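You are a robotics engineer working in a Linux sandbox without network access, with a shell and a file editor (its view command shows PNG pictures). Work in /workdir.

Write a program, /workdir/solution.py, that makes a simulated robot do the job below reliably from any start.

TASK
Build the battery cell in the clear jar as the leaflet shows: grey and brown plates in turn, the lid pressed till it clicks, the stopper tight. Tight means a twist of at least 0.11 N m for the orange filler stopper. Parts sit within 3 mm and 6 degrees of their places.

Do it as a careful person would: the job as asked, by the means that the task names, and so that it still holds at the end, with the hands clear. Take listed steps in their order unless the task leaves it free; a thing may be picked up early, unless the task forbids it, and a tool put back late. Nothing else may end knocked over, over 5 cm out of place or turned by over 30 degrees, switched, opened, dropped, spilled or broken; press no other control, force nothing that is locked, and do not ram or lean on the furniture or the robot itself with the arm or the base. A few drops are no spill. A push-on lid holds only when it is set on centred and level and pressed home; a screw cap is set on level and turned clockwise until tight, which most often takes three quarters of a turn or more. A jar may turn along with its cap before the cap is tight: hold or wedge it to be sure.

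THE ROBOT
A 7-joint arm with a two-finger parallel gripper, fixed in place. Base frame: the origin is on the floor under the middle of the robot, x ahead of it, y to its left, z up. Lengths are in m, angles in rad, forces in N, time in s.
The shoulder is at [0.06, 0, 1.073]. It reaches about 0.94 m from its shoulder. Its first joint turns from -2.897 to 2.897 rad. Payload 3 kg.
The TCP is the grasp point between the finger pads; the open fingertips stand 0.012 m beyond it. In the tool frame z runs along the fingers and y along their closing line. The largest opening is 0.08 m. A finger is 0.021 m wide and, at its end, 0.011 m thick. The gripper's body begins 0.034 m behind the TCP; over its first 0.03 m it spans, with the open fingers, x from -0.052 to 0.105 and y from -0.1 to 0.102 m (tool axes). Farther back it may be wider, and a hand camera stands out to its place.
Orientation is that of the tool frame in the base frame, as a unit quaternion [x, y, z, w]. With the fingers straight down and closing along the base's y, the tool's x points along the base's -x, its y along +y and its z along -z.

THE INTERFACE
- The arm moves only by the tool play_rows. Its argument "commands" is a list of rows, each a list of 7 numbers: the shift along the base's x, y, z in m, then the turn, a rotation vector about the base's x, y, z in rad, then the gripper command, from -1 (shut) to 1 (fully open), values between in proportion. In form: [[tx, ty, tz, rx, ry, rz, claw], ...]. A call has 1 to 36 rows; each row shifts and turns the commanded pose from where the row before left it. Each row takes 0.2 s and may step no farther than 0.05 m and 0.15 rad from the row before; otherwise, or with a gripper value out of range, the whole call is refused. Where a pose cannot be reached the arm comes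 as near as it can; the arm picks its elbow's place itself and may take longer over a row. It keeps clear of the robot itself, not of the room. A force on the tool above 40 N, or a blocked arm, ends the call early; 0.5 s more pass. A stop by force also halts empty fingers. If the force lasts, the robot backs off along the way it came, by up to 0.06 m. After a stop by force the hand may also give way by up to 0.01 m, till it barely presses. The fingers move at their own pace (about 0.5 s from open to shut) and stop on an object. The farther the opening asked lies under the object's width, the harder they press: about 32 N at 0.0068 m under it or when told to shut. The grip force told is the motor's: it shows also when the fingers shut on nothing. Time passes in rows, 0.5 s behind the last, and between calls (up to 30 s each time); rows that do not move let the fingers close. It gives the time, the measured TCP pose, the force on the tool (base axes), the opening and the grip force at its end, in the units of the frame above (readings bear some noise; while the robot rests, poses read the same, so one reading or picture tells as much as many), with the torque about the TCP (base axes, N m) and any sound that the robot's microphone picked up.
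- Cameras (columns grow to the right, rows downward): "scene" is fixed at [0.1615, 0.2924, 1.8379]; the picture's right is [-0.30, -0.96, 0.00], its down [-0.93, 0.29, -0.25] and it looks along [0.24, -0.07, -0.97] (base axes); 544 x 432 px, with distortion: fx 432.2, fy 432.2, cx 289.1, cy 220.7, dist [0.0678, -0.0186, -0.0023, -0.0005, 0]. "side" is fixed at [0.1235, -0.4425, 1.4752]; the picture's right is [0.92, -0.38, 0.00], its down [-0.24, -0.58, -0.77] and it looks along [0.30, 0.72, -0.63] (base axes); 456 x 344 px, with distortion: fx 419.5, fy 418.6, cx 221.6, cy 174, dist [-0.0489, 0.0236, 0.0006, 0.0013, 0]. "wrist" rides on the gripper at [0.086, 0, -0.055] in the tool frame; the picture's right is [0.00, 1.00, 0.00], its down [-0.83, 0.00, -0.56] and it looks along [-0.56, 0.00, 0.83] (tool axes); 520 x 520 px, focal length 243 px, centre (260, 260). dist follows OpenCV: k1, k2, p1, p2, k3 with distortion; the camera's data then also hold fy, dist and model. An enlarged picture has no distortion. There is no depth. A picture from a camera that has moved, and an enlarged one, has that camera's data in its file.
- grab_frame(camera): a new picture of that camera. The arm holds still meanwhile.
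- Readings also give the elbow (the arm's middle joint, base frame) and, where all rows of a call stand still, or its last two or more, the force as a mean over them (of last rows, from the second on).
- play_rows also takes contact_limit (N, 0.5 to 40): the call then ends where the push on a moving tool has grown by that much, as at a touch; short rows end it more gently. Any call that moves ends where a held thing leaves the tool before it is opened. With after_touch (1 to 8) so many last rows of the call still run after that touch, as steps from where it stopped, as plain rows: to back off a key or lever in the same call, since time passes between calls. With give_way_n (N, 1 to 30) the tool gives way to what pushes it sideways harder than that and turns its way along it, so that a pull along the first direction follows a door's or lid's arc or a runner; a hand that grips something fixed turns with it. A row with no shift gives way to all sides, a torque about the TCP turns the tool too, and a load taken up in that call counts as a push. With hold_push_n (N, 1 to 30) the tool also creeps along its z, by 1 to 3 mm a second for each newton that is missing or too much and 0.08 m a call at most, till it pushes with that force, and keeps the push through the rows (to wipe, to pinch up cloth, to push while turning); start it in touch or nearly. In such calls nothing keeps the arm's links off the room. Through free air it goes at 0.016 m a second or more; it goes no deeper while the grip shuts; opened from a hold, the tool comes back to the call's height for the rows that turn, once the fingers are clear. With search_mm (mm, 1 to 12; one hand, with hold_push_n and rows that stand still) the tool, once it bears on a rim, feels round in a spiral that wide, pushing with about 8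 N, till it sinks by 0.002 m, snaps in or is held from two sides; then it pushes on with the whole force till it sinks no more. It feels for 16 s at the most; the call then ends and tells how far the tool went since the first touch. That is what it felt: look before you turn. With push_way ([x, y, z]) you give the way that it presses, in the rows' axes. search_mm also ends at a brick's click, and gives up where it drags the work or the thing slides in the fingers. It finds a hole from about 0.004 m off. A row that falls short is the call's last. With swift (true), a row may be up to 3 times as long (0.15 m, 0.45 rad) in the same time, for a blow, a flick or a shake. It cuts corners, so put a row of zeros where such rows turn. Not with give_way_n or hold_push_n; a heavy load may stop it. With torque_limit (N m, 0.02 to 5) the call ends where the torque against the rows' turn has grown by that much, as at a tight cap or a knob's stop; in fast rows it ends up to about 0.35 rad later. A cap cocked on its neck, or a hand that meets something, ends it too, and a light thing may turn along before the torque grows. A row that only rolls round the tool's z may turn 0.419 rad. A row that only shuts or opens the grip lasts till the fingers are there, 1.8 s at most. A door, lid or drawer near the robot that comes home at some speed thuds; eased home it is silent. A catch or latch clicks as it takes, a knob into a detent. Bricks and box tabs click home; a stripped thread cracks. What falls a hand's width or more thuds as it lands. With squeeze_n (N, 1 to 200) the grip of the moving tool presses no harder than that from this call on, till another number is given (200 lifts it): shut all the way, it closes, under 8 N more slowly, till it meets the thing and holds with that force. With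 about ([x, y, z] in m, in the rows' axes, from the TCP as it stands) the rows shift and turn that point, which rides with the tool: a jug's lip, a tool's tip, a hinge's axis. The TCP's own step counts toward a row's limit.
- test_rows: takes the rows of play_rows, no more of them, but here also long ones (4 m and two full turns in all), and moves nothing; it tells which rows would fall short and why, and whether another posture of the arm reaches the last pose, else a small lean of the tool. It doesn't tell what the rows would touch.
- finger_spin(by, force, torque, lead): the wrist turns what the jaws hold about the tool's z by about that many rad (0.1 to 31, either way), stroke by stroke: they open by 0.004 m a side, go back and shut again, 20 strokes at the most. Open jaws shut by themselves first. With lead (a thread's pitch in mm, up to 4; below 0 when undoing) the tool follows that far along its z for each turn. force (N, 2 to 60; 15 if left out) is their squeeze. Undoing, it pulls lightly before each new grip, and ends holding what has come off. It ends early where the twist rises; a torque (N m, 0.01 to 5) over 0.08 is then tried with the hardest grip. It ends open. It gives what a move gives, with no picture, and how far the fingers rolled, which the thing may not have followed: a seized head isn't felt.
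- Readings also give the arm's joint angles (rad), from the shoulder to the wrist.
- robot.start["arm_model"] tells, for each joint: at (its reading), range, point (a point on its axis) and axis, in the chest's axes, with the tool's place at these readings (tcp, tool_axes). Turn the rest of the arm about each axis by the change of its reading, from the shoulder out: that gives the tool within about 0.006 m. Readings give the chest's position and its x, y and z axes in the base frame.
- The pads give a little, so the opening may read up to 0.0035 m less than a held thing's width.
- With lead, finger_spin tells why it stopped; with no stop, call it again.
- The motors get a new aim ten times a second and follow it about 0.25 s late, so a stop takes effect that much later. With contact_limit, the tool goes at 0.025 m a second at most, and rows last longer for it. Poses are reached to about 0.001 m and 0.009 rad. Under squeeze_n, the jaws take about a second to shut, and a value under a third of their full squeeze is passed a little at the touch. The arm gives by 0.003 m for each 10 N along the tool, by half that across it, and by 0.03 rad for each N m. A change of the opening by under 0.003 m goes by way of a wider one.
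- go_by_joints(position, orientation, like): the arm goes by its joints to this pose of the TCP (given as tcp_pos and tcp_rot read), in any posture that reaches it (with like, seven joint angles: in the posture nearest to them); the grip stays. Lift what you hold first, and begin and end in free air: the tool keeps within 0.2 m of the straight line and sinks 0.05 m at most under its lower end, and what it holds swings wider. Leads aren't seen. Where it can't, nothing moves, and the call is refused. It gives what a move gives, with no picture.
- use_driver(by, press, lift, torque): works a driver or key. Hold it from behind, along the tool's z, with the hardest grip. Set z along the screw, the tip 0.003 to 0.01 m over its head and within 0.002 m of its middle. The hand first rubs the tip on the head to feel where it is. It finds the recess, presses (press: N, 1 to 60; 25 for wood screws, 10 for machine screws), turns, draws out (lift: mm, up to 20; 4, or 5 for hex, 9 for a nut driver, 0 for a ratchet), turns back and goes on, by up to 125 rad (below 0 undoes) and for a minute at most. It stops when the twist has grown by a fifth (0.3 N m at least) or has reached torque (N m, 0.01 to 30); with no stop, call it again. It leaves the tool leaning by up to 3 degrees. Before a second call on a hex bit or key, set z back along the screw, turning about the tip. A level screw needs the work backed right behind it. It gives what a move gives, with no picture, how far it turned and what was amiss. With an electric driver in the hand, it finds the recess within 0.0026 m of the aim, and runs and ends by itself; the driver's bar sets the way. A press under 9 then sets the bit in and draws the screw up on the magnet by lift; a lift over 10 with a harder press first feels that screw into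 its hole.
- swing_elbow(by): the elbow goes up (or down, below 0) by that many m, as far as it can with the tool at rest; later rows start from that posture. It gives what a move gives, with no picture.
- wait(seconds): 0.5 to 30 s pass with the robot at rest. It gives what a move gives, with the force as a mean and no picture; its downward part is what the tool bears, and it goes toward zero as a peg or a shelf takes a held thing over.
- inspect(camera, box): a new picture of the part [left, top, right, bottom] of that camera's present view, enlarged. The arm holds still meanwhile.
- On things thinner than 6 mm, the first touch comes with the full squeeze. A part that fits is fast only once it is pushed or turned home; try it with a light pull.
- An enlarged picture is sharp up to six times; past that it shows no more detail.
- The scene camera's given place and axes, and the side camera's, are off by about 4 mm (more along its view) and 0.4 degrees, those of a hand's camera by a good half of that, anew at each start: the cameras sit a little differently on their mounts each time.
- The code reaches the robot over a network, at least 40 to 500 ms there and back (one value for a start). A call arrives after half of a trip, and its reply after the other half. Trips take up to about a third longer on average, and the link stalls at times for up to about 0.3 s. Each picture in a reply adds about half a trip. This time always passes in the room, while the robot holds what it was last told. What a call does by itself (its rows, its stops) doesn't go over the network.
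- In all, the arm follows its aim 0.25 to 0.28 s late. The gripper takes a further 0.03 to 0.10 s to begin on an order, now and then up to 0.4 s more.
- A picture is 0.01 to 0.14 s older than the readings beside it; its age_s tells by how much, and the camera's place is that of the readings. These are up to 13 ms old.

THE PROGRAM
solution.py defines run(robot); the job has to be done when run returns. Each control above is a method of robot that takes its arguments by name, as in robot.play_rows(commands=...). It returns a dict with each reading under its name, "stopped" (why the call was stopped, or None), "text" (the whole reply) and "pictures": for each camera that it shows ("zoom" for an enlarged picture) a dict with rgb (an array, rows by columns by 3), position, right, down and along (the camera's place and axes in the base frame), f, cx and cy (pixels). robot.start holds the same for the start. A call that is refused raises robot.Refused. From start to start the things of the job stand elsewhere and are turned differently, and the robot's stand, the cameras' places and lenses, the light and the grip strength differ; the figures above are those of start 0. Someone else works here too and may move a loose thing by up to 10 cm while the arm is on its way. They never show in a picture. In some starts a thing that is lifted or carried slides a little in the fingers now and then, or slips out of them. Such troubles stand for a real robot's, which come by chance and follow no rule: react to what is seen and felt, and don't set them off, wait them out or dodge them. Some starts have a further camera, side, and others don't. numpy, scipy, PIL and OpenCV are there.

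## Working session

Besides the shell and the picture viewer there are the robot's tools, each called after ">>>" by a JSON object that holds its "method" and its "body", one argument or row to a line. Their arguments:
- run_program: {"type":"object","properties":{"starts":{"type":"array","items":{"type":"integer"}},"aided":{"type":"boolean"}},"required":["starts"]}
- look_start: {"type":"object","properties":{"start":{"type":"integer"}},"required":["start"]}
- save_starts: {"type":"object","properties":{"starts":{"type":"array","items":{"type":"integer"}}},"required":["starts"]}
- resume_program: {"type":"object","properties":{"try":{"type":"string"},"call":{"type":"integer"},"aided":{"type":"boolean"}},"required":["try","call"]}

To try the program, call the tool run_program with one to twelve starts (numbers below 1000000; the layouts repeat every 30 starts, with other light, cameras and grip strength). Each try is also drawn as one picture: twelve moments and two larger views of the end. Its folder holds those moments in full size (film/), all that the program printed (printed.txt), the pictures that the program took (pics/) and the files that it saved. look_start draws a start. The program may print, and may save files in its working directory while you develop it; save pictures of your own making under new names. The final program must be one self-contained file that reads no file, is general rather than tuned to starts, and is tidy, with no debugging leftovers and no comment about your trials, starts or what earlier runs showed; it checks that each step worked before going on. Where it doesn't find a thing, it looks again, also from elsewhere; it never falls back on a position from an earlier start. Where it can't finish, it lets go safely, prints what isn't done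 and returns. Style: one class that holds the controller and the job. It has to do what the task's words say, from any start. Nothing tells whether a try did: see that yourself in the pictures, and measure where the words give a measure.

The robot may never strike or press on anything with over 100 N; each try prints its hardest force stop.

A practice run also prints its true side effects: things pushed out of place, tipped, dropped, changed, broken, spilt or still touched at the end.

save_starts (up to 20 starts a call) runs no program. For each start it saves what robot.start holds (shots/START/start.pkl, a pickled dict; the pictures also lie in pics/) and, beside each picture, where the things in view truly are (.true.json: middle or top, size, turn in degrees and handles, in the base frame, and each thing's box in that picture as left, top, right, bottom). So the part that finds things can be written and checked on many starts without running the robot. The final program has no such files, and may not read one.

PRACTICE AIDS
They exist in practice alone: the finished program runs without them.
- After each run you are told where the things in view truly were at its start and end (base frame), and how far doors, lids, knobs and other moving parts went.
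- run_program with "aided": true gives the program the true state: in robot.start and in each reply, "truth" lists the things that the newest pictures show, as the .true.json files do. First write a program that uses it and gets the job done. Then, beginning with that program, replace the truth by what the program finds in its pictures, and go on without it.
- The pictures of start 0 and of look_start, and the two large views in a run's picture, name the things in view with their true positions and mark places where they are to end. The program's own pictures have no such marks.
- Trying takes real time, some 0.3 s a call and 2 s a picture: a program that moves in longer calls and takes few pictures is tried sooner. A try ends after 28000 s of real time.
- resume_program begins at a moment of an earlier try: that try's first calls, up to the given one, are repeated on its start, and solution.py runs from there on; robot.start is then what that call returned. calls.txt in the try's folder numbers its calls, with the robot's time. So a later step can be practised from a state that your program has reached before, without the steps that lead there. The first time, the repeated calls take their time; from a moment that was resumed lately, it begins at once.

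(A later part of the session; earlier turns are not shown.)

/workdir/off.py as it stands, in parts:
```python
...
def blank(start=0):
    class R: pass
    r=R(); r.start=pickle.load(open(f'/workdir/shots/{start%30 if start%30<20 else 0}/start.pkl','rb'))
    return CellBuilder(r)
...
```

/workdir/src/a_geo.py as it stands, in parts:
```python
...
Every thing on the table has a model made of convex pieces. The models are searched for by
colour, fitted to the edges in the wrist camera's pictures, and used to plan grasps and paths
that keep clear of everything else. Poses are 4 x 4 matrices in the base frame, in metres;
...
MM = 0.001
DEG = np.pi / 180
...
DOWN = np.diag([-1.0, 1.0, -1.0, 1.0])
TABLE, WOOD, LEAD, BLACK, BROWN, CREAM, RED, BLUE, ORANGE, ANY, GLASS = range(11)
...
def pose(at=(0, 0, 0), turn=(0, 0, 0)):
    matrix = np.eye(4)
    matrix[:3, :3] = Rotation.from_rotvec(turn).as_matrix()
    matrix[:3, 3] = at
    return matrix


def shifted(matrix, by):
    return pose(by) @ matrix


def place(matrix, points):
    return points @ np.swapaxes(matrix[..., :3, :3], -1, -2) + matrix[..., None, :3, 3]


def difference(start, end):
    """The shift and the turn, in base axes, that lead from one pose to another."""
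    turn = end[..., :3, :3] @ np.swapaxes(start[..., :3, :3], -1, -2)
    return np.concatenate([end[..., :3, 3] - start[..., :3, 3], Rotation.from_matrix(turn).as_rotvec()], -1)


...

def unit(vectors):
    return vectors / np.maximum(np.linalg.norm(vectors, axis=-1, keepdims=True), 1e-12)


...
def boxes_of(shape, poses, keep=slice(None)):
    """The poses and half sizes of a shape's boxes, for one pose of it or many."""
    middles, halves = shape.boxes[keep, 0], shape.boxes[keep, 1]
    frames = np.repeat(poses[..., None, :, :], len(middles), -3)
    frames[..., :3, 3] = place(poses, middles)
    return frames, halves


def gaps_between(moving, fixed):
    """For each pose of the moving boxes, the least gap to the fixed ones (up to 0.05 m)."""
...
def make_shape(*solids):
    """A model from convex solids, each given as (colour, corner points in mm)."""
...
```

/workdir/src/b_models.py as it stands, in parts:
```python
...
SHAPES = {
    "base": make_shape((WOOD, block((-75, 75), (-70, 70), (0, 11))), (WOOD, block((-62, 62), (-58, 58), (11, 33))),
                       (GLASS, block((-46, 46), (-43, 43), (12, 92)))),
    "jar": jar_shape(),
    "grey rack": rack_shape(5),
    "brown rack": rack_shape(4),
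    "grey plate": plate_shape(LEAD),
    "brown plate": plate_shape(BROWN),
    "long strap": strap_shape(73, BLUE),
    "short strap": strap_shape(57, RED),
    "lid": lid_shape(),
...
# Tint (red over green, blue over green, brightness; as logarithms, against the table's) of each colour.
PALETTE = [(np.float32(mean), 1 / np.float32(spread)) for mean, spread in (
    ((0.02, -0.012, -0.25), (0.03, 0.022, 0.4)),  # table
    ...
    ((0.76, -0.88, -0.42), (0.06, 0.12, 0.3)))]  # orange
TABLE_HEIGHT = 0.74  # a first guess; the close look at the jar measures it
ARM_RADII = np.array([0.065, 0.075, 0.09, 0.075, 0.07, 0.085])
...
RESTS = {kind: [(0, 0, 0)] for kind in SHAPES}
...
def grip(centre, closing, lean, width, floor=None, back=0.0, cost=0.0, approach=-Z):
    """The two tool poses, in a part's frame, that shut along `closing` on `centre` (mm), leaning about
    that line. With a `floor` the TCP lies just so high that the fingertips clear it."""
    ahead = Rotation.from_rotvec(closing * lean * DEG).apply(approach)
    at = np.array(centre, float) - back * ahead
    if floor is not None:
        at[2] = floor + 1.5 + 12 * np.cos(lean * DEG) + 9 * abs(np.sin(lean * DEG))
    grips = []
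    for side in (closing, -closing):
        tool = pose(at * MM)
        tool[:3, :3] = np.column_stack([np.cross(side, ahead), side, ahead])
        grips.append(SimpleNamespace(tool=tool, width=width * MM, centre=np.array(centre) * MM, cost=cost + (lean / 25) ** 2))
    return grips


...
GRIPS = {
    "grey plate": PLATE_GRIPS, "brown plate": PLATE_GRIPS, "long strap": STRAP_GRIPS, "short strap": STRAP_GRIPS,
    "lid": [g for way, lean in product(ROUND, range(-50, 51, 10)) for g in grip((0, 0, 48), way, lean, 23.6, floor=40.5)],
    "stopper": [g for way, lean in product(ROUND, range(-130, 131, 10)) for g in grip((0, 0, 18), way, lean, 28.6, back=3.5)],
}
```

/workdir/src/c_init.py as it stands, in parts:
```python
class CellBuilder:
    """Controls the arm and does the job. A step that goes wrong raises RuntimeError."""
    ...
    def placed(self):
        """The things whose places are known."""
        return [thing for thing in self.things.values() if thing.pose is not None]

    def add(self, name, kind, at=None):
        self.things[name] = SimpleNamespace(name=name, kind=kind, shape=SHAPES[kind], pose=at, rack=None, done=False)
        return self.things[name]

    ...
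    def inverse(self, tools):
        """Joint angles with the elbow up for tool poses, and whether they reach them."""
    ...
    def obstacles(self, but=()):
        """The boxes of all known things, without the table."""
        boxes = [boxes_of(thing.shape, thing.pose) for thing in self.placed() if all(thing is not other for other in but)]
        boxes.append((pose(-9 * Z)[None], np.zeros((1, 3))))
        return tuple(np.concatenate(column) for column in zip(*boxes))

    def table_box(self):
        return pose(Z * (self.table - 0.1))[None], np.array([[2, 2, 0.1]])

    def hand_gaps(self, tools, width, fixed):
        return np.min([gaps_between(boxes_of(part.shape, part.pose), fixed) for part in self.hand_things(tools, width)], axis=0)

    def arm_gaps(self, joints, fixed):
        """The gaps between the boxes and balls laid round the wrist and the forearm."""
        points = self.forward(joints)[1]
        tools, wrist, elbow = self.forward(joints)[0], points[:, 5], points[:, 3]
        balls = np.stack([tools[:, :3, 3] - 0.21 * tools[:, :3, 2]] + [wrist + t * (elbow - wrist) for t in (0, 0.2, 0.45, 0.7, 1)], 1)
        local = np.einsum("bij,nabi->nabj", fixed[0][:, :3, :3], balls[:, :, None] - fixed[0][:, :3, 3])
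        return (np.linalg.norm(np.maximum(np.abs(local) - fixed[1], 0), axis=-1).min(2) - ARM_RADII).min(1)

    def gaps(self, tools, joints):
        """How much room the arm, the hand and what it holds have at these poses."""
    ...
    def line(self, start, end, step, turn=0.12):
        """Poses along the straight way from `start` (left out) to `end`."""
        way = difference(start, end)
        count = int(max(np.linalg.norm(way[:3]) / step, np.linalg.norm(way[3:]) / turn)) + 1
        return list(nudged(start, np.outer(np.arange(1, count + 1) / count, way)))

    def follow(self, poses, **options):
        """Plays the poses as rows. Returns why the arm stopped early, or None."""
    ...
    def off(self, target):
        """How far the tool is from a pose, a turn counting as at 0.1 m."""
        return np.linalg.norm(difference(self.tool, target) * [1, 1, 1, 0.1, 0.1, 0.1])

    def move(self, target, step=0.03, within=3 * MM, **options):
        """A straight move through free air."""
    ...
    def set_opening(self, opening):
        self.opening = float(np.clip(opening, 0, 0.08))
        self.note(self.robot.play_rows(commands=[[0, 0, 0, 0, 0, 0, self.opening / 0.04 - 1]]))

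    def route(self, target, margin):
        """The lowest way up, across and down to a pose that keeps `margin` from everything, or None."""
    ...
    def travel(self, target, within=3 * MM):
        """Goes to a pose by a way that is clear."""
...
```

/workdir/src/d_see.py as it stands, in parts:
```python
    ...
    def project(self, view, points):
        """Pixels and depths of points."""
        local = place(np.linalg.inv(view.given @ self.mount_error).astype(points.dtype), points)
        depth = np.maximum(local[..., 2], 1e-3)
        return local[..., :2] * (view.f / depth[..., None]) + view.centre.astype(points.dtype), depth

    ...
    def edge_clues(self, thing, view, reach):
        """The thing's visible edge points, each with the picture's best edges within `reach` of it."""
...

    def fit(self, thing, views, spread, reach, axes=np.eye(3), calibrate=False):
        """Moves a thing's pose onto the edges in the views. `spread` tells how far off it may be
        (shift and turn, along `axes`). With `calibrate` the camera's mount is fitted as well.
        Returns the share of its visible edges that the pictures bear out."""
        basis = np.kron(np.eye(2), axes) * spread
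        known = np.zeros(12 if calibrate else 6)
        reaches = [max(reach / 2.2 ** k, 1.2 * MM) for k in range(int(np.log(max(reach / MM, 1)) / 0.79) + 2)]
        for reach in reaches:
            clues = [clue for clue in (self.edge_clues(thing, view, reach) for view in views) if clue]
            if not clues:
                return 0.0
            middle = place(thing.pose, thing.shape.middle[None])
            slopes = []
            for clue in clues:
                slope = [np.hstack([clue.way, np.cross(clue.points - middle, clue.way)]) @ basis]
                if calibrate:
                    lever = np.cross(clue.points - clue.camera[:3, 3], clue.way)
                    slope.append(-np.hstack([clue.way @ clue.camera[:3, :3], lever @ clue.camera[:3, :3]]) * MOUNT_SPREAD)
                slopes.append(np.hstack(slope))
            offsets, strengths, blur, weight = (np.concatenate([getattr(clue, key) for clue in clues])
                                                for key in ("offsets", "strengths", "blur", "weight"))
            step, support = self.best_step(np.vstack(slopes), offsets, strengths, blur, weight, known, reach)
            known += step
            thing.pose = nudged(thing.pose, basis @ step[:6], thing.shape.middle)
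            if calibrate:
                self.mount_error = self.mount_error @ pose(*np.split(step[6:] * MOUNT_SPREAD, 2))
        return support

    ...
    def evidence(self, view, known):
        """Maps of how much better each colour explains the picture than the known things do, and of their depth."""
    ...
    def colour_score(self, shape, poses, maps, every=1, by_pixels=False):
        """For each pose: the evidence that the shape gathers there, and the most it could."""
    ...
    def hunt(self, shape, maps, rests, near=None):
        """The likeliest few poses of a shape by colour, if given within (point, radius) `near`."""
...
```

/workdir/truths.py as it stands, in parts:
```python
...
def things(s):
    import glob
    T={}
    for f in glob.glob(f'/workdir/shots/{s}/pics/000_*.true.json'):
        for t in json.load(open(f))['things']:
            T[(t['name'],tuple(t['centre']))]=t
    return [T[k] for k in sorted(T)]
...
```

```bash
cd /workdir; python3 - <<'EOF'
s=open('src/b_models.py').read()
s=s.replace("cost=cost + (lean / 25) ** 2))","cost=cost + (lean / 60) ** 2))")
s+='''
# The parts in the leaflet's order: kind, place in the jar's frame (mm), turn (degrees), and from how
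# high above that place (mm) the part is already guided by what it goes into.
STEPS = [(("grey plate", "brown plate")[k % 2], (0, 32 - 8 * k, 8), (180, 0)[k % 2], 69) for k in range(9)] + [
    ("long strap", (-25, 0, 97), 0, 7), ("short strap", (25, 0, 97), 0, 7), ("lid", (0, 0, 74), 0, 22),
    ("stopper", (0, 0, 123), 0, 7)]
SYMMETRY = {"long strap": 2, "short strap": 2, "stopper": 24}
'''
open('src/b_models.py','w').write(s)
s=open('src/a_geo.py').read()
s=s.replace('''def unit(''','''def spread(shift, height, tilt, turn):
    """How far off a pose may be: sideways and in height (mm), in tilt and in turn (degrees)."""
    return np.array([shift * MM, shift * MM, height * MM, tilt * DEG, tilt * DEG, turn * DEG])


def unit(''')
open('src/a_geo.py','w').write(s)
s=open('src/d_see.py').read()
s=s.replace("views, spread, reach, axes","views, doubt, reach, axes").replace("`spread` tells","`doubt` tells").replace("axes) * spread","axes) * doubt")
open('src/d_see.py','w').write(s)
s=open('src/b_models.py').read()
s=s.replace("1 / np.float32(spread)) for mean, spread in","1 / np.float32(scatter)) for mean, scatter in")
open('src/b_models.py','w').write(s)
s=open('src/c_init.py').read()
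s=s.replace("pose=at, rack=None, done=False)","pose=at, lost=at is None,\n                                            rack=None, done=False)")
open('src/c_init.py','w').write(s)
EOF
cat > src/e_find.py <<'EOF'

    # ------------------------------------------------------------------ finding things

    def look(self, thing=None, margin=0.015):
        """A picture from the wrist camera, enlarged round a thing if one is given."""
        if thing is not None:
            self.wrist.given = self.tool @ self.mount
            pixels, depth = self.project(self.wrist, place(thing.pose, thing.shape.corners))
            size = self.wrist.rgb.shape[0]
            half = min(max(np.ptp(pixels, axis=0).max() / 2 + margin * self.wrist.f / depth.mean(), 44), size / 2)
            centre = np.clip((pixels.min(0) + pixels.max(0)) / 2, half, size - half)
            box = [int(edge) for edge in (*(centre - half), *(centre + half))]
            return self.view_of(self.robot.inspect(camera="wrist", box=box)["pictures"]["zoom"])
        return self.view_of(self.robot.grab_frame(camera="wrist")["pictures"]["wrist"])

    def bearing(self, point):
        return np.arctan2(*(point - self.shoulder)[1::-1])

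    def face(self, point, distance, heading, lean=0.0):
        """Takes the camera to look at a point, as nearly as it can from this distance, heading and lean."""
        changes = np.array(list(product(range(-90, 91, 15), range(-45, 16, 15), (0, 0.03, 0.07, 0.12))))
        changes = changes[np.argsort((changes / [40, 20, 0.04]) ** 2 @ np.ones(3))]
        tools = np.array([pose(turn=Z * (heading + turn * DEG)) @ pose(turn=Y * (lean + tip * DEG)) @ DOWN for turn, tip, _ in changes])
        cameras = tools @ self.mount
        tools[:, :3, 3] = point - cameras[:, :3, 3] - cameras[:, :3, 2] * (distance + changes[:, 2:])
        for some in np.array_split(tools, 8):
            joints, reachable = self.inverse(some)
            for tool in some[reachable & (self.gaps(some, joints) > 0.03)][:3]:
                if self.route(tool, 0.025):
                    return self.travel(tool, 0.01)
        raise RuntimeError("there is no place to look from")

    def learn_table_shade(self, view):
        """Colours are judged against the table's: it is the bluest large surface in sight."""
        logs = np.log(view.rgb[:330].reshape(-1, 3) + 4)
        blueness = logs[:, 2] - logs[:, 1]
        blue = blueness > np.quantile(blueness, 0.9) - 0.025
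        self.table_shade = np.median(logs[blue], axis=0)

    def work_bearing(self):
        """The direction in which the wooden fixtures stand, from the scene camera."""
        view = self.view_of(self.robot.start["pictures"]["scene"])
        self.learn_table_shade(view)
        view.hand = []
        seen = self.evidence(view, [])
        wood = cv2.erode(seen.gain[1:-1, 1:-1, WOOD], np.ones((2, 2))).ravel() > 0.5
        if wood.sum() < 20:
            return self.bearing(self.tool[:3, 3])
        eye, rays = self.rays(view, seen.pixels[wood])
        return self.bearing(np.mean(eye + rays * (self.table - eye[2]) / rays[:, 2:], axis=0))

    def overview(self, turns, radius=0.42):
        """Wide pictures of the table from high up, at these bearings from the middle of the work."""
        views = []
        for bearing in self.work + np.array(turns):
            above = self.shoulder + [radius * np.cos(bearing), radius * np.sin(bearing), 0.07]
            self.travel(pose(above, Z * bearing) @ DOWN, 0.01)
            views.append(self.look())
        return views

    def judge(self, thing, views):
        """How much of the evidence that the thing could gather in its pose it does gather."""
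        maps = [self.evidence(view, [other for other in self.placed() if other is not thing]) for view in views]
        gathered, most = self.colour_score(thing.shape, thing.pose[None], maps)
        return gathered[0] / most[0]

    def find(self, thing, views, rests, near=None):
        """Gives the thing the pose that suits the views best. Returns its merit, 0 if none will do."""
        thing.pose = None
        maps = [self.evidence(view, self.placed()) for view in views]
        found = []
        for thing.pose in self.hunt(thing.shape, maps, rests, near):
            support = self.fit(thing, views, spread(5, 0.5, 0.5, 5) if rests else spread(5, 5, 8, 8), 6 * MM)
            gathered, most = self.colour_score(thing.shape, thing.pose[None], maps, by_pixels=not rests)
            found.append((thing.pose, gathered[0], gathered[0] / most[0], support))
        fullest = max([gathered for _, gathered, _, _ in found] + [1e-9])
        merits = [(share + 2 * support) / 3 * (gathered / fullest) ** 0.5 if share > 0.15 and support > 0.25 else 0
                  for _, gathered, share, support in found] + [0]
        self.log("find", thing.name, [(round(g / fullest, 2), round(a, 2), round(b, 2)) for _, g, a, b in found])
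        thing.pose = found[np.argmax(merits)][0] if max(merits) > 0 else None
        thing.lost = thing.pose is None
        return max(merits)

    def must_find(self, thing, views):
        """Finds a fixture, if need be with further pictures from elsewhere."""
        for turns, radius in (((), 0), ((-0.3, 0.3), 0.55), ((-1, 1), 0.42)):
            views += self.overview(turns, radius)
            if self.find(thing, views, RESTS[thing.kind]):
                return
        raise RuntimeError(f"the {thing.name} is not to be seen")

    def survey(self):
        """Finds everything on the table, and measures the jar and the camera's mount closely."""
        self.work = self.work_bearing()
        views = self.overview((-0.5, 0, 0.5))
        self.learn_table_shade(views[1])
        self.find(self.add("leaflet", "leaflet"), views, RESTS["leaflet"])
        racks = [self.add(kind, kind) for kind in ("brown rack", "grey rack")]
        for rack in racks:
            rack.shape = self.loaded_shape(rack, self.slots(rack))
            self.must_find(rack, views)
        self.must_find(self.add("base", "base"), views)
        self.measure_jar()
        for rack in racks:
            self.stock(rack, views)
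        for kind in ("lid", "stopper", "rest", "long strap", "short strap"):
            self.find(self.add(kind, kind), views, RESTS[kind])

    def measure_jar(self):
        base = self.things["base"]
        jar = self.add("jar", "jar", base.pose @ pose(12 * MM * Z))
        target = self.middle(jar) + 0.02 * Z
        sides = [jar.pose @ pose(turn=Z * quarter * np.pi / 2) for quarter in range(4)]
        facing = max((np.arctan2(side[1, 1], side[0, 1]) for side in sides), key=lambda a: np.cos(a - self.bearing(target)))
        views = []
        for stations in (((-70, 0), (0, -25), (0, 25), (70, 0)), ((130, 0), (180, 0))):
            for turn, lean in stations:
                self.face(target, 0.17, facing + turn * DEG, lean * DEG)
                views.append(self.look(jar))
            gathered, most = self.colour_score(jar.shape, np.array(sides), [self.evidence(view, []) for view in views])
            jar.pose = sides[gathered.argmax()]
            self.log("labels", gathered / most)
            if (gathered / most)[gathered.argmax()] > 0.1:
                break
        base.pose = jar.pose @ pose(-12 * MM * Z)
        start = jar.pose
        self.fit(base, views, spread(5, 3, 0.01, 2), 10 * MM, calibrate=True)
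        jar.pose = base.pose @ pose(12 * MM * Z)
        support = self.fit(jar, views, spread(1.5, 2, 0.02, 1), 2.5 * MM, calibrate=True)
        self.log("jar", support, difference(start, jar.pose) / spread(1, 1, 1, 1), difference(np.eye(4), self.mount_error) / spread(1, 1, 1, 1))
        if support < 0.4:
            raise RuntimeError("the jar can't be measured")
        self.jar_home = jar.pose
        base.pose = jar.pose @ pose(-12 * MM * Z)
        for thing in self.placed():
            if thing is not jar and thing is not base:
                thing.pose = shifted(thing.pose, Z * (base.pose[2, 3] - self.table))
        self.table = base.pose[2, 3]
        self.work = self.bearing(target)

    def slots(self, rack):
        """The poses of plates in a rack, in its frame."""
        count = round(np.ptp(SHAPES[rack.kind].corners[:, 1]) / 0.04)
        return [pose([0, 0.04 * (k - (count - 1) / 2), 0.006]) for k in range(count)]

    def loaded_shape(self, rack, plates):
        """A rack together with plates at these poses in it."""
        solids = SHAPES[rack.kind.replace("rack", "plate")].solids
        return make_shape(*SHAPES[rack.kind].solids,
                          *[(colour, place(at, corners * MM) / MM) for at in plates for colour, corners in solids])

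    def stock(self, rack, views):
        """Looks closely at a rack and enters its plates."""
        middle = self.middle(rack)
        heading = min((np.arctan2(*(rack.pose[1::-1, 1] * side)) for side in (1, -1)), key=lambda a: -np.cos(a - self.bearing(middle)))
        self.face(middle, 0.28, heading)
        close = [self.look(rack)]
        flips = np.array([rack.pose, rack.pose @ pose(turn=Z * np.pi)])
        supports = []
        for k in (0, 1):
            rack.pose = flips[k]
            supports.append(self.fit(rack, close, spread(5, 0.5, 0.05, 2), 8 * MM) + self.judge(rack, close))
            flips[k] = rack.pose
        self.log("stock", rack.name, supports)
        rack.pose, rack.shape = flips[np.argmax(supports)], SHAPES[rack.kind]
        kind = rack.kind.replace("rack", "plate")
        for number, slot in enumerate(self.slots(rack), 1):
            self.add(f"{kind} {number}", kind, rack.pose @ slot).rack = rack

    def confirm(self, thing, doubt, reach):
        """Takes a picture of a thing where it should be and refines its pose. False if it isn't there."""
        before, view = thing.pose, self.look(thing)
        support = self.fit(thing, [view], doubt, reach)
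        share = self.judge(thing, [view])
        self.log("confirm", thing.name, round(support, 2), round(share, 2), difference(before, thing.pose) / spread(1, 1, 1, 1))
        if support < 0.3 or share < 0.25:
            thing.pose = before
            return False
        self.refit_jar(view)
        return True

    def refit_jar(self, view):
        """The jar has a little play in its base."""
        jar = self.things["jar"]
        last, jar.pose = jar.pose, self.jar_home
        clues = self.edge_clues(jar, view, 2 * MM)
        if not clues or len(clues.points) < 60 or self.fit(jar, [view], spread(0.6, 0.05, 0.01, 0.5), 2 * MM) < 0.45:
            jar.pose = last

    def study(self, thing):
        """Looks at a thing closely from three sides to tell how it lies."""
        middle, views = self.middle(thing), []
        for turn in (-55, 0, 55):
            self.face(middle, 0.2, self.bearing(middle) + turn * DEG)
            views.append(self.look(thing, 0.04))
        found = []
        for rests in ([[rest] for rest in RESTS[thing.kind]] + [None]):
            found.append((self.find(thing, views, rests, (middle, 0.06)) + (0.03 if rests else 0), thing.pose))
        thing.pose = max(found, key=lambda entry: entry[0] * (entry[1] is not None))[1]
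        thing.lost = thing.pose is None
        return not thing.lost

    def search(self, thing):
        """Finds a thing that is not where it was: first round its last place, then all over the table."""
        raise RuntimeError("search")
EOF
cat > src/f_job.py <<'EOF'

    # ------------------------------------------------------------------ planning grasps

    def strain(self, tools, opening, thing):
        """How awkward it is to come to these tool poses and to leave them; infinite where it can't be done."""
        others = self.obstacles([thing])
        cost = np.full(len(tools), np.inf)
        which = np.flatnonzero(self.hand_gaps(tools, opening, self.table_box()) > 0.3 * MM)
        room = np.full(len(tools), 0.05)
        for back in (0, 0.02, 0.045, HOVER):
            room[which] = np.minimum(room[which], self.hand_gaps(tools[which] @ pose(-Z * back), opening, others))
            which = which[room[which] > 1.5 * MM]
        if len(which):
            stations = np.concatenate([tools[which], tools[which] @ pose(-Z * HOVER), shifted(tools[which], Z * HOVER)])
            joints, reachable = self.inverse(stations)
            reachable &= self.arm_gaps(joints, tuple(np.concatenate(pair) for pair in zip(others, self.table_box()))) > 0.005
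            joints = joints.reshape(3, -1, 7)
            reachable = reachable.reshape(3, -1).all(0) & (np.ptp(joints, axis=0).max(1) < 1)
            tilt = np.arccos(np.clip(-tools[which, 2, 2], -1, 1))
            cost[which] = np.where(reachable, (tilt / (25 * DEG)) ** 2 + ((joints[0, :, 6] + 0.4) / 2.5) ** 2
                                   + 3 * np.maximum(1 - room[which] / 0.015, 0) ** 2, np.inf)
        return cost

    def best_pair(self, thing, grips, costs, places):
        """Of grips (tool poses in the thing's frame) with their costs so far, and places for the thing,
        the cheapest pair: (cost, number of the grip, number of the place)."""
        best = (np.inf, None, None)
        order = np.argsort(costs)[:np.isfinite(costs).sum()]
        width = max(grips[k].width for k in order) if len(order) else 0
        size = max(200 // len(places), 1)
        for some in (order[k:k + size] for k in range(0, len(order), size)):
            if costs[some[0]] + 0.2 > best[0]:
                break
            total = np.full((len(some), len(places)), np.inf)
            for width in {grips[k].width for k in some}:
                rows = [i for i, k in enumerate(some) if grips[k].width == width]
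                tools = np.array([at @ grips[some[i]].tool for i in rows for at in places])
                total[rows] = costs[some[rows], None] + self.strain(tools, width + RELEASE, thing).reshape(len(rows), -1)
            row, column = np.unravel_index(total.argmin(), total.shape)
            best = min(best, (total[row, column], some[row], column), key=lambda entry: entry[0])
        return best

    def grip_costs(self, thing, at):
        grips = GRIPS[thing.kind]
        costs = np.array([g.cost for g in grips])
        for width in {g.width for g in grips}:
            which = [k for k, g in enumerate(grips) if g.width == width]
            costs[which] += self.strain(at @ np.array([grips[k].tool for k in which]), width + APPROACH, thing)
        return costs

    def seats(self, step):
        """The poses in which a step's part is in its place."""
        kind, at, turn, _ = step
        count = SYMMETRY.get(kind, 1)
        jar = self.things["lid"].pose @ pose(-np.array(STEPS[-2][1]) * MM) if kind == "stopper" else self.things["jar"].pose
        return [jar @ pose(np.array(at) * MM, Z * (turn + 360 * k / count) * DEG) for k in range(count)]

    def plan(self, thing, step):
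        """The cost of bringing a thing to its seat, and the grip to take it with."""
        cost, number, _ = self.best_pair(thing, GRIPS[thing.kind], self.grip_costs(thing, thing.pose), self.seats(step))
        return cost, None if number is None else GRIPS[thing.kind][number]

    # ------------------------------------------------------------------ handling parts

    def pick(self, thing, chosen):
        """Takes hold of a thing, looking at it twice on the way, and lifts it clear."""
        self.opening = chosen.width + APPROACH
        for back, doubt, reach in ((HOVER, spread(4, 1, 1.5, 4), 8 * MM), (0.028, spread(1, 0.7, 1, 1), 3 * MM)):
            above = thing.pose @ chosen.tool @ pose(-Z * back)
            self.travel(above) if back == HOVER else self.move(above, 0.015)
            if not self.confirm(thing, doubt, reach):
                thing.lost = True
                raise RuntimeError(f"the {thing.name} is not where it was")
        target = thing.pose @ chosen.tool
        self.move(target @ pose(-Z * 0.026), 0.005, 1.2 * MM)
        self.follow(self.line(self.tool, target, 0.004), contact_limit=5)
        if self.off(target) > 3 * MM:
            thing.lost = True
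            raise RuntimeError(f"the fingers met something on their way to the {thing.name}")
        self.set_opening(0)
        self.log("grip", thing.name, self.width, difference(target, self.tool) / spread(1, 1, 1, 1))
        if not chosen.width - 4 * MM < self.width < chosen.width + 2.5 * MM:
            self.set_opening(chosen.width + APPROACH)
            thing.lost = True
            raise RuntimeError(f"the fingers did not close on the {thing.name}")
        thing.rack = None
        self.held = SimpleNamespace(thing=thing, at=np.linalg.inv(self.tool) @ thing.pose, width=self.width)
        self.held.at[1, 3] -= place(self.held.at, chosen.centre[None])[0, 1]
        heights = np.array([shifted(self.tool, Z * rise) for rise in np.arange(0.035, 0.16, 0.01)])
        clear = gaps_between(boxes_of(thing.shape, heights @ self.held.at), self.obstacles([thing])) > 0.02
        self.move(heights[clear.argmax()], 0.012)

    def measure_held(self):
        """Finds how the held thing sits between the fingers."""
        thing = self.held.thing
        view = self.look(thing, 0.02)
        before = thing.pose
        doubt = np.array([3 * MM, 0.7 * MM, 6 * MM, 1 * DEG, 3 * DEG, 1.5 * DEG])
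        support = self.fit(thing, [view], doubt, 12 * MM, self.tool[:3, :3])
        self.log("held", thing.name, round(support, 2), (difference(before, thing.pose).reshape(2, 3) @ self.tool[:3, :3]).ravel() / spread(1, 1, 1, 1))
        if support < 0.3:
            thing.pose = before
        self.held.at = np.linalg.inv(self.tool) @ thing.pose
        self.refit_jar(view)

    def lower(self, seat, depth):
        """Lowers the held thing into a seat, which is a function since the jar may shift. True once it is there."""
        thing = self.held.thing

        def tool_at(height, aside=np.zeros(3)):
            return shifted(seat() @ pose(aside), Z * height) @ np.linalg.inv(self.held.at)

        self.travel(tool_at(depth + 0.025))
        for aside in np.array([(0, 0, 0), (0, 0, 0), (0, 1, 0), (0, -1, 0), (1, 0, 0), (-1, 0, 0)]) * MM:
            self.measure_held()
            self.move(tool_at(depth + 0.005, aside), 0.008, 0.5 * MM)
            for limit in (6, 12, 16):
                left = (thing.pose - seat())[2, 3]
                heights = [left]
                while heights[-1] > -3 * MM:
                    heights.append(heights[-1] - (5 * MM if 9 * MM < heights[-1] < depth - 8 * MM else 1.5 * MM))
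                self.follow([tool_at(height, aside) for height in heights[1:]], contact_limit=limit)
                left = (thing.pose - seat())[2, 3]
                self.log("lower", thing.name, limit, round(left / MM, 1), self.force, self.sounds)
                if left > 1.5 * MM:
                    self.measure_held()
                    left = (thing.pose - seat())[2, 3]
                if left < 1.5 * MM:
                    return True
                if left > depth - 4 * MM:
                    break
            self.move(shifted(self.tool, Z * (depth + 0.02 - left)), 0.008)
        return False

    def release(self):
        """Lets go of the held thing and backs away from it."""
        thing, width, self.held = self.held.thing, self.held.width, None
        self.set_opening(width + RELEASE)
        self.move(self.tool @ pose(-Z * 0.045), 0.015)
        return thing

    def seated(self, thing, step):
        """Whether the thing's pose is that of its seat."""
        errors = [difference(seat @ pose(thing.shape.middle), thing.pose @ pose(thing.shape.middle)) for seat in self.seats(step)]
        error = min(errors, key=lambda e: abs(e[5]))
        self.log("seated", thing.name, error / spread(1, 1, 1, 1))
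        return np.linalg.norm(error[:3]) < 2.8 * MM and np.linalg.norm(error[3:5]) < 4 * DEG and abs(error[5]) < 8 * DEG

    def install(self, step):
        kind, _, _, depth = step
        stock = [thing for thing in self.things.values() if thing.kind == kind and not thing.done]
        thing = min(stock, key=lambda t: np.linalg.norm(self.middle(t) - self.shoulder))
        if kind == "stopper":
            self.study(thing)
        cost, chosen = self.plan(thing, step)
        if chosen is None:
            raise RuntimeError(f"there is no way to take the {thing.name}")
        self.log("plan", thing.name, round(cost, 2), chosen.width, chosen.tool[:3, 2])
        self.pick(thing, chosen)
        self.measure_held()
        held = SimpleNamespace(tool=np.linalg.inv(self.held.at), width=self.held.width)
        _, _, number = self.best_pair(thing, [held], np.zeros(1), self.seats(step))
        if number is None or not self.lower(lambda: self.seats(step)[number], depth * MM):
            raise RuntimeError(f"the {thing.name} does not go in")
        self.release()
        thing.done = self.confirm(thing, spread(1.5, 1.5, 1.5, 1.5), 4 * MM) and self.seated(thing, step)
        return thing

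    def log(self, *words):
        pass

    def run(self):
        self.survey()
        for step in STEPS:
            self.install(step)


def run(robot):
    CellBuilder(robot).run()
EOF
sed -i 's/^TABLE_HEIGHT = /HOVER = 0.075  # the hand first stops this far before a grasp\nAPPROACH, RELEASE = 14 * MM, 10 * MM  # the fingers open by this much more than a part is wide\nTABLE_HEIGHT = /' src/b_models.py
cat > devrun.py <<'EOF'
"""dev wrapper: logs to file, saves views, compares with truth when aided"""
import sys,pickle,contextlib,traceback,time,importlib.util
import numpy as np
np.set_printoptions(precision=1,suppress=True,linewidth=200,legacy='1.25')
def make(cell):
    class Dev(cell.CellBuilder):
        n=0
        def log(s,*w): print(f'[{s.n}|{getattr(s,"now",0):.0f}]',*[round(float(x),4) if isinstance(x,(float,np.floating)) else x for x in w],flush=True)
        def note(s,r):
            s.now=r['time']
            if r.get('stopped') and 'as much as was asked' not in r['stopped']: s.log('STOPPED',r['stopped'][:150])
            if r.get('heard'): s.log('HEARD',r['heard'])
            return super().note(r)
        def view_of(s,pic):
            v=super().view_of(pic); s.n+=1
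            d=dict(pic); d.update(tool=s.tool,width=s.width,state=dict(mount_error=s.mount_error,table=s.table,table_shade=s.table_shade,things={k:(t.kind,t.pose) for k,t in s.things.items()},held=s.held and s.held.thing.name))
            pickle.dump(d,open(f'v{s.n}.pkl','wb')); return v
    return Dev
def main(robot,job=None,patch=None):
    with open('log.txt','w') as f, contextlib.redirect_stdout(f):
        t=time.time()
        try:
            spec=importlib.util.spec_from_file_location('cell','/workdir/cell.py'); cell=importlib.util.module_from_spec(spec); spec.loader.exec_module(cell)
            D=make(cell)
            if patch: D=patch(D,cell)
            c=D(robot); job(c,cell) if job else c.run()
        except Exception: traceback.print_exc(file=f)
        print('real',round(time.time()-t),'cpu',round(time.process_time()))
EOF
cat > solution.py <<'EOF'
import sys; sys.path.insert(0,'/workdir')
import devrun
def run(robot): devrun.main(robot)
EOF
cat > /tmp/t.py <<'EOF'
from dims import *
for s in range(20):
    c=blank(s); j=[t for t in things(s) if 'jar' in t['name']]
    print(s,round(c.work_bearing()/DEG),round(c.bearing(np.array(j[0]['centre']))/DEG) if j else None,np.exp(c.table_shade).round(),end=' | ')
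EOF
python3 - < /tmp/t.py
```

```text
0 36 32 [132. 152. 160.] | 1 66 65 [139. 155. 160.] | 2 10 21 [ 90. 109. 118.] | 3 71 65 [135. 159. 172.] | 4 27 29 [111. 128. 131.] | 5 21 27 [ 89. 105. 111.] | 6 72 70 [118. 141. 156.] | 7 72 None [114. 134. 143.] | 8 65 62 [109. 123. 133.] | 9 61 None [107. 126. 137.] | 10 65 67 [138. 158. 161.] | 11 -72 -73 [106. 119. 123.] | 12 29 24 [102. 124. 136.] | 13 33 None [140. 161. 176.] | 14 64 65 [110. 131. 136.] | 15 66 None [106. 124. 132.] | 16 62 None [123. 135. 137.] | 17 67 72 [106. 123. 131.] | 18 66 72 [118. 139. 151.] | 19 68 65 [106. 123. 132.] | 
```

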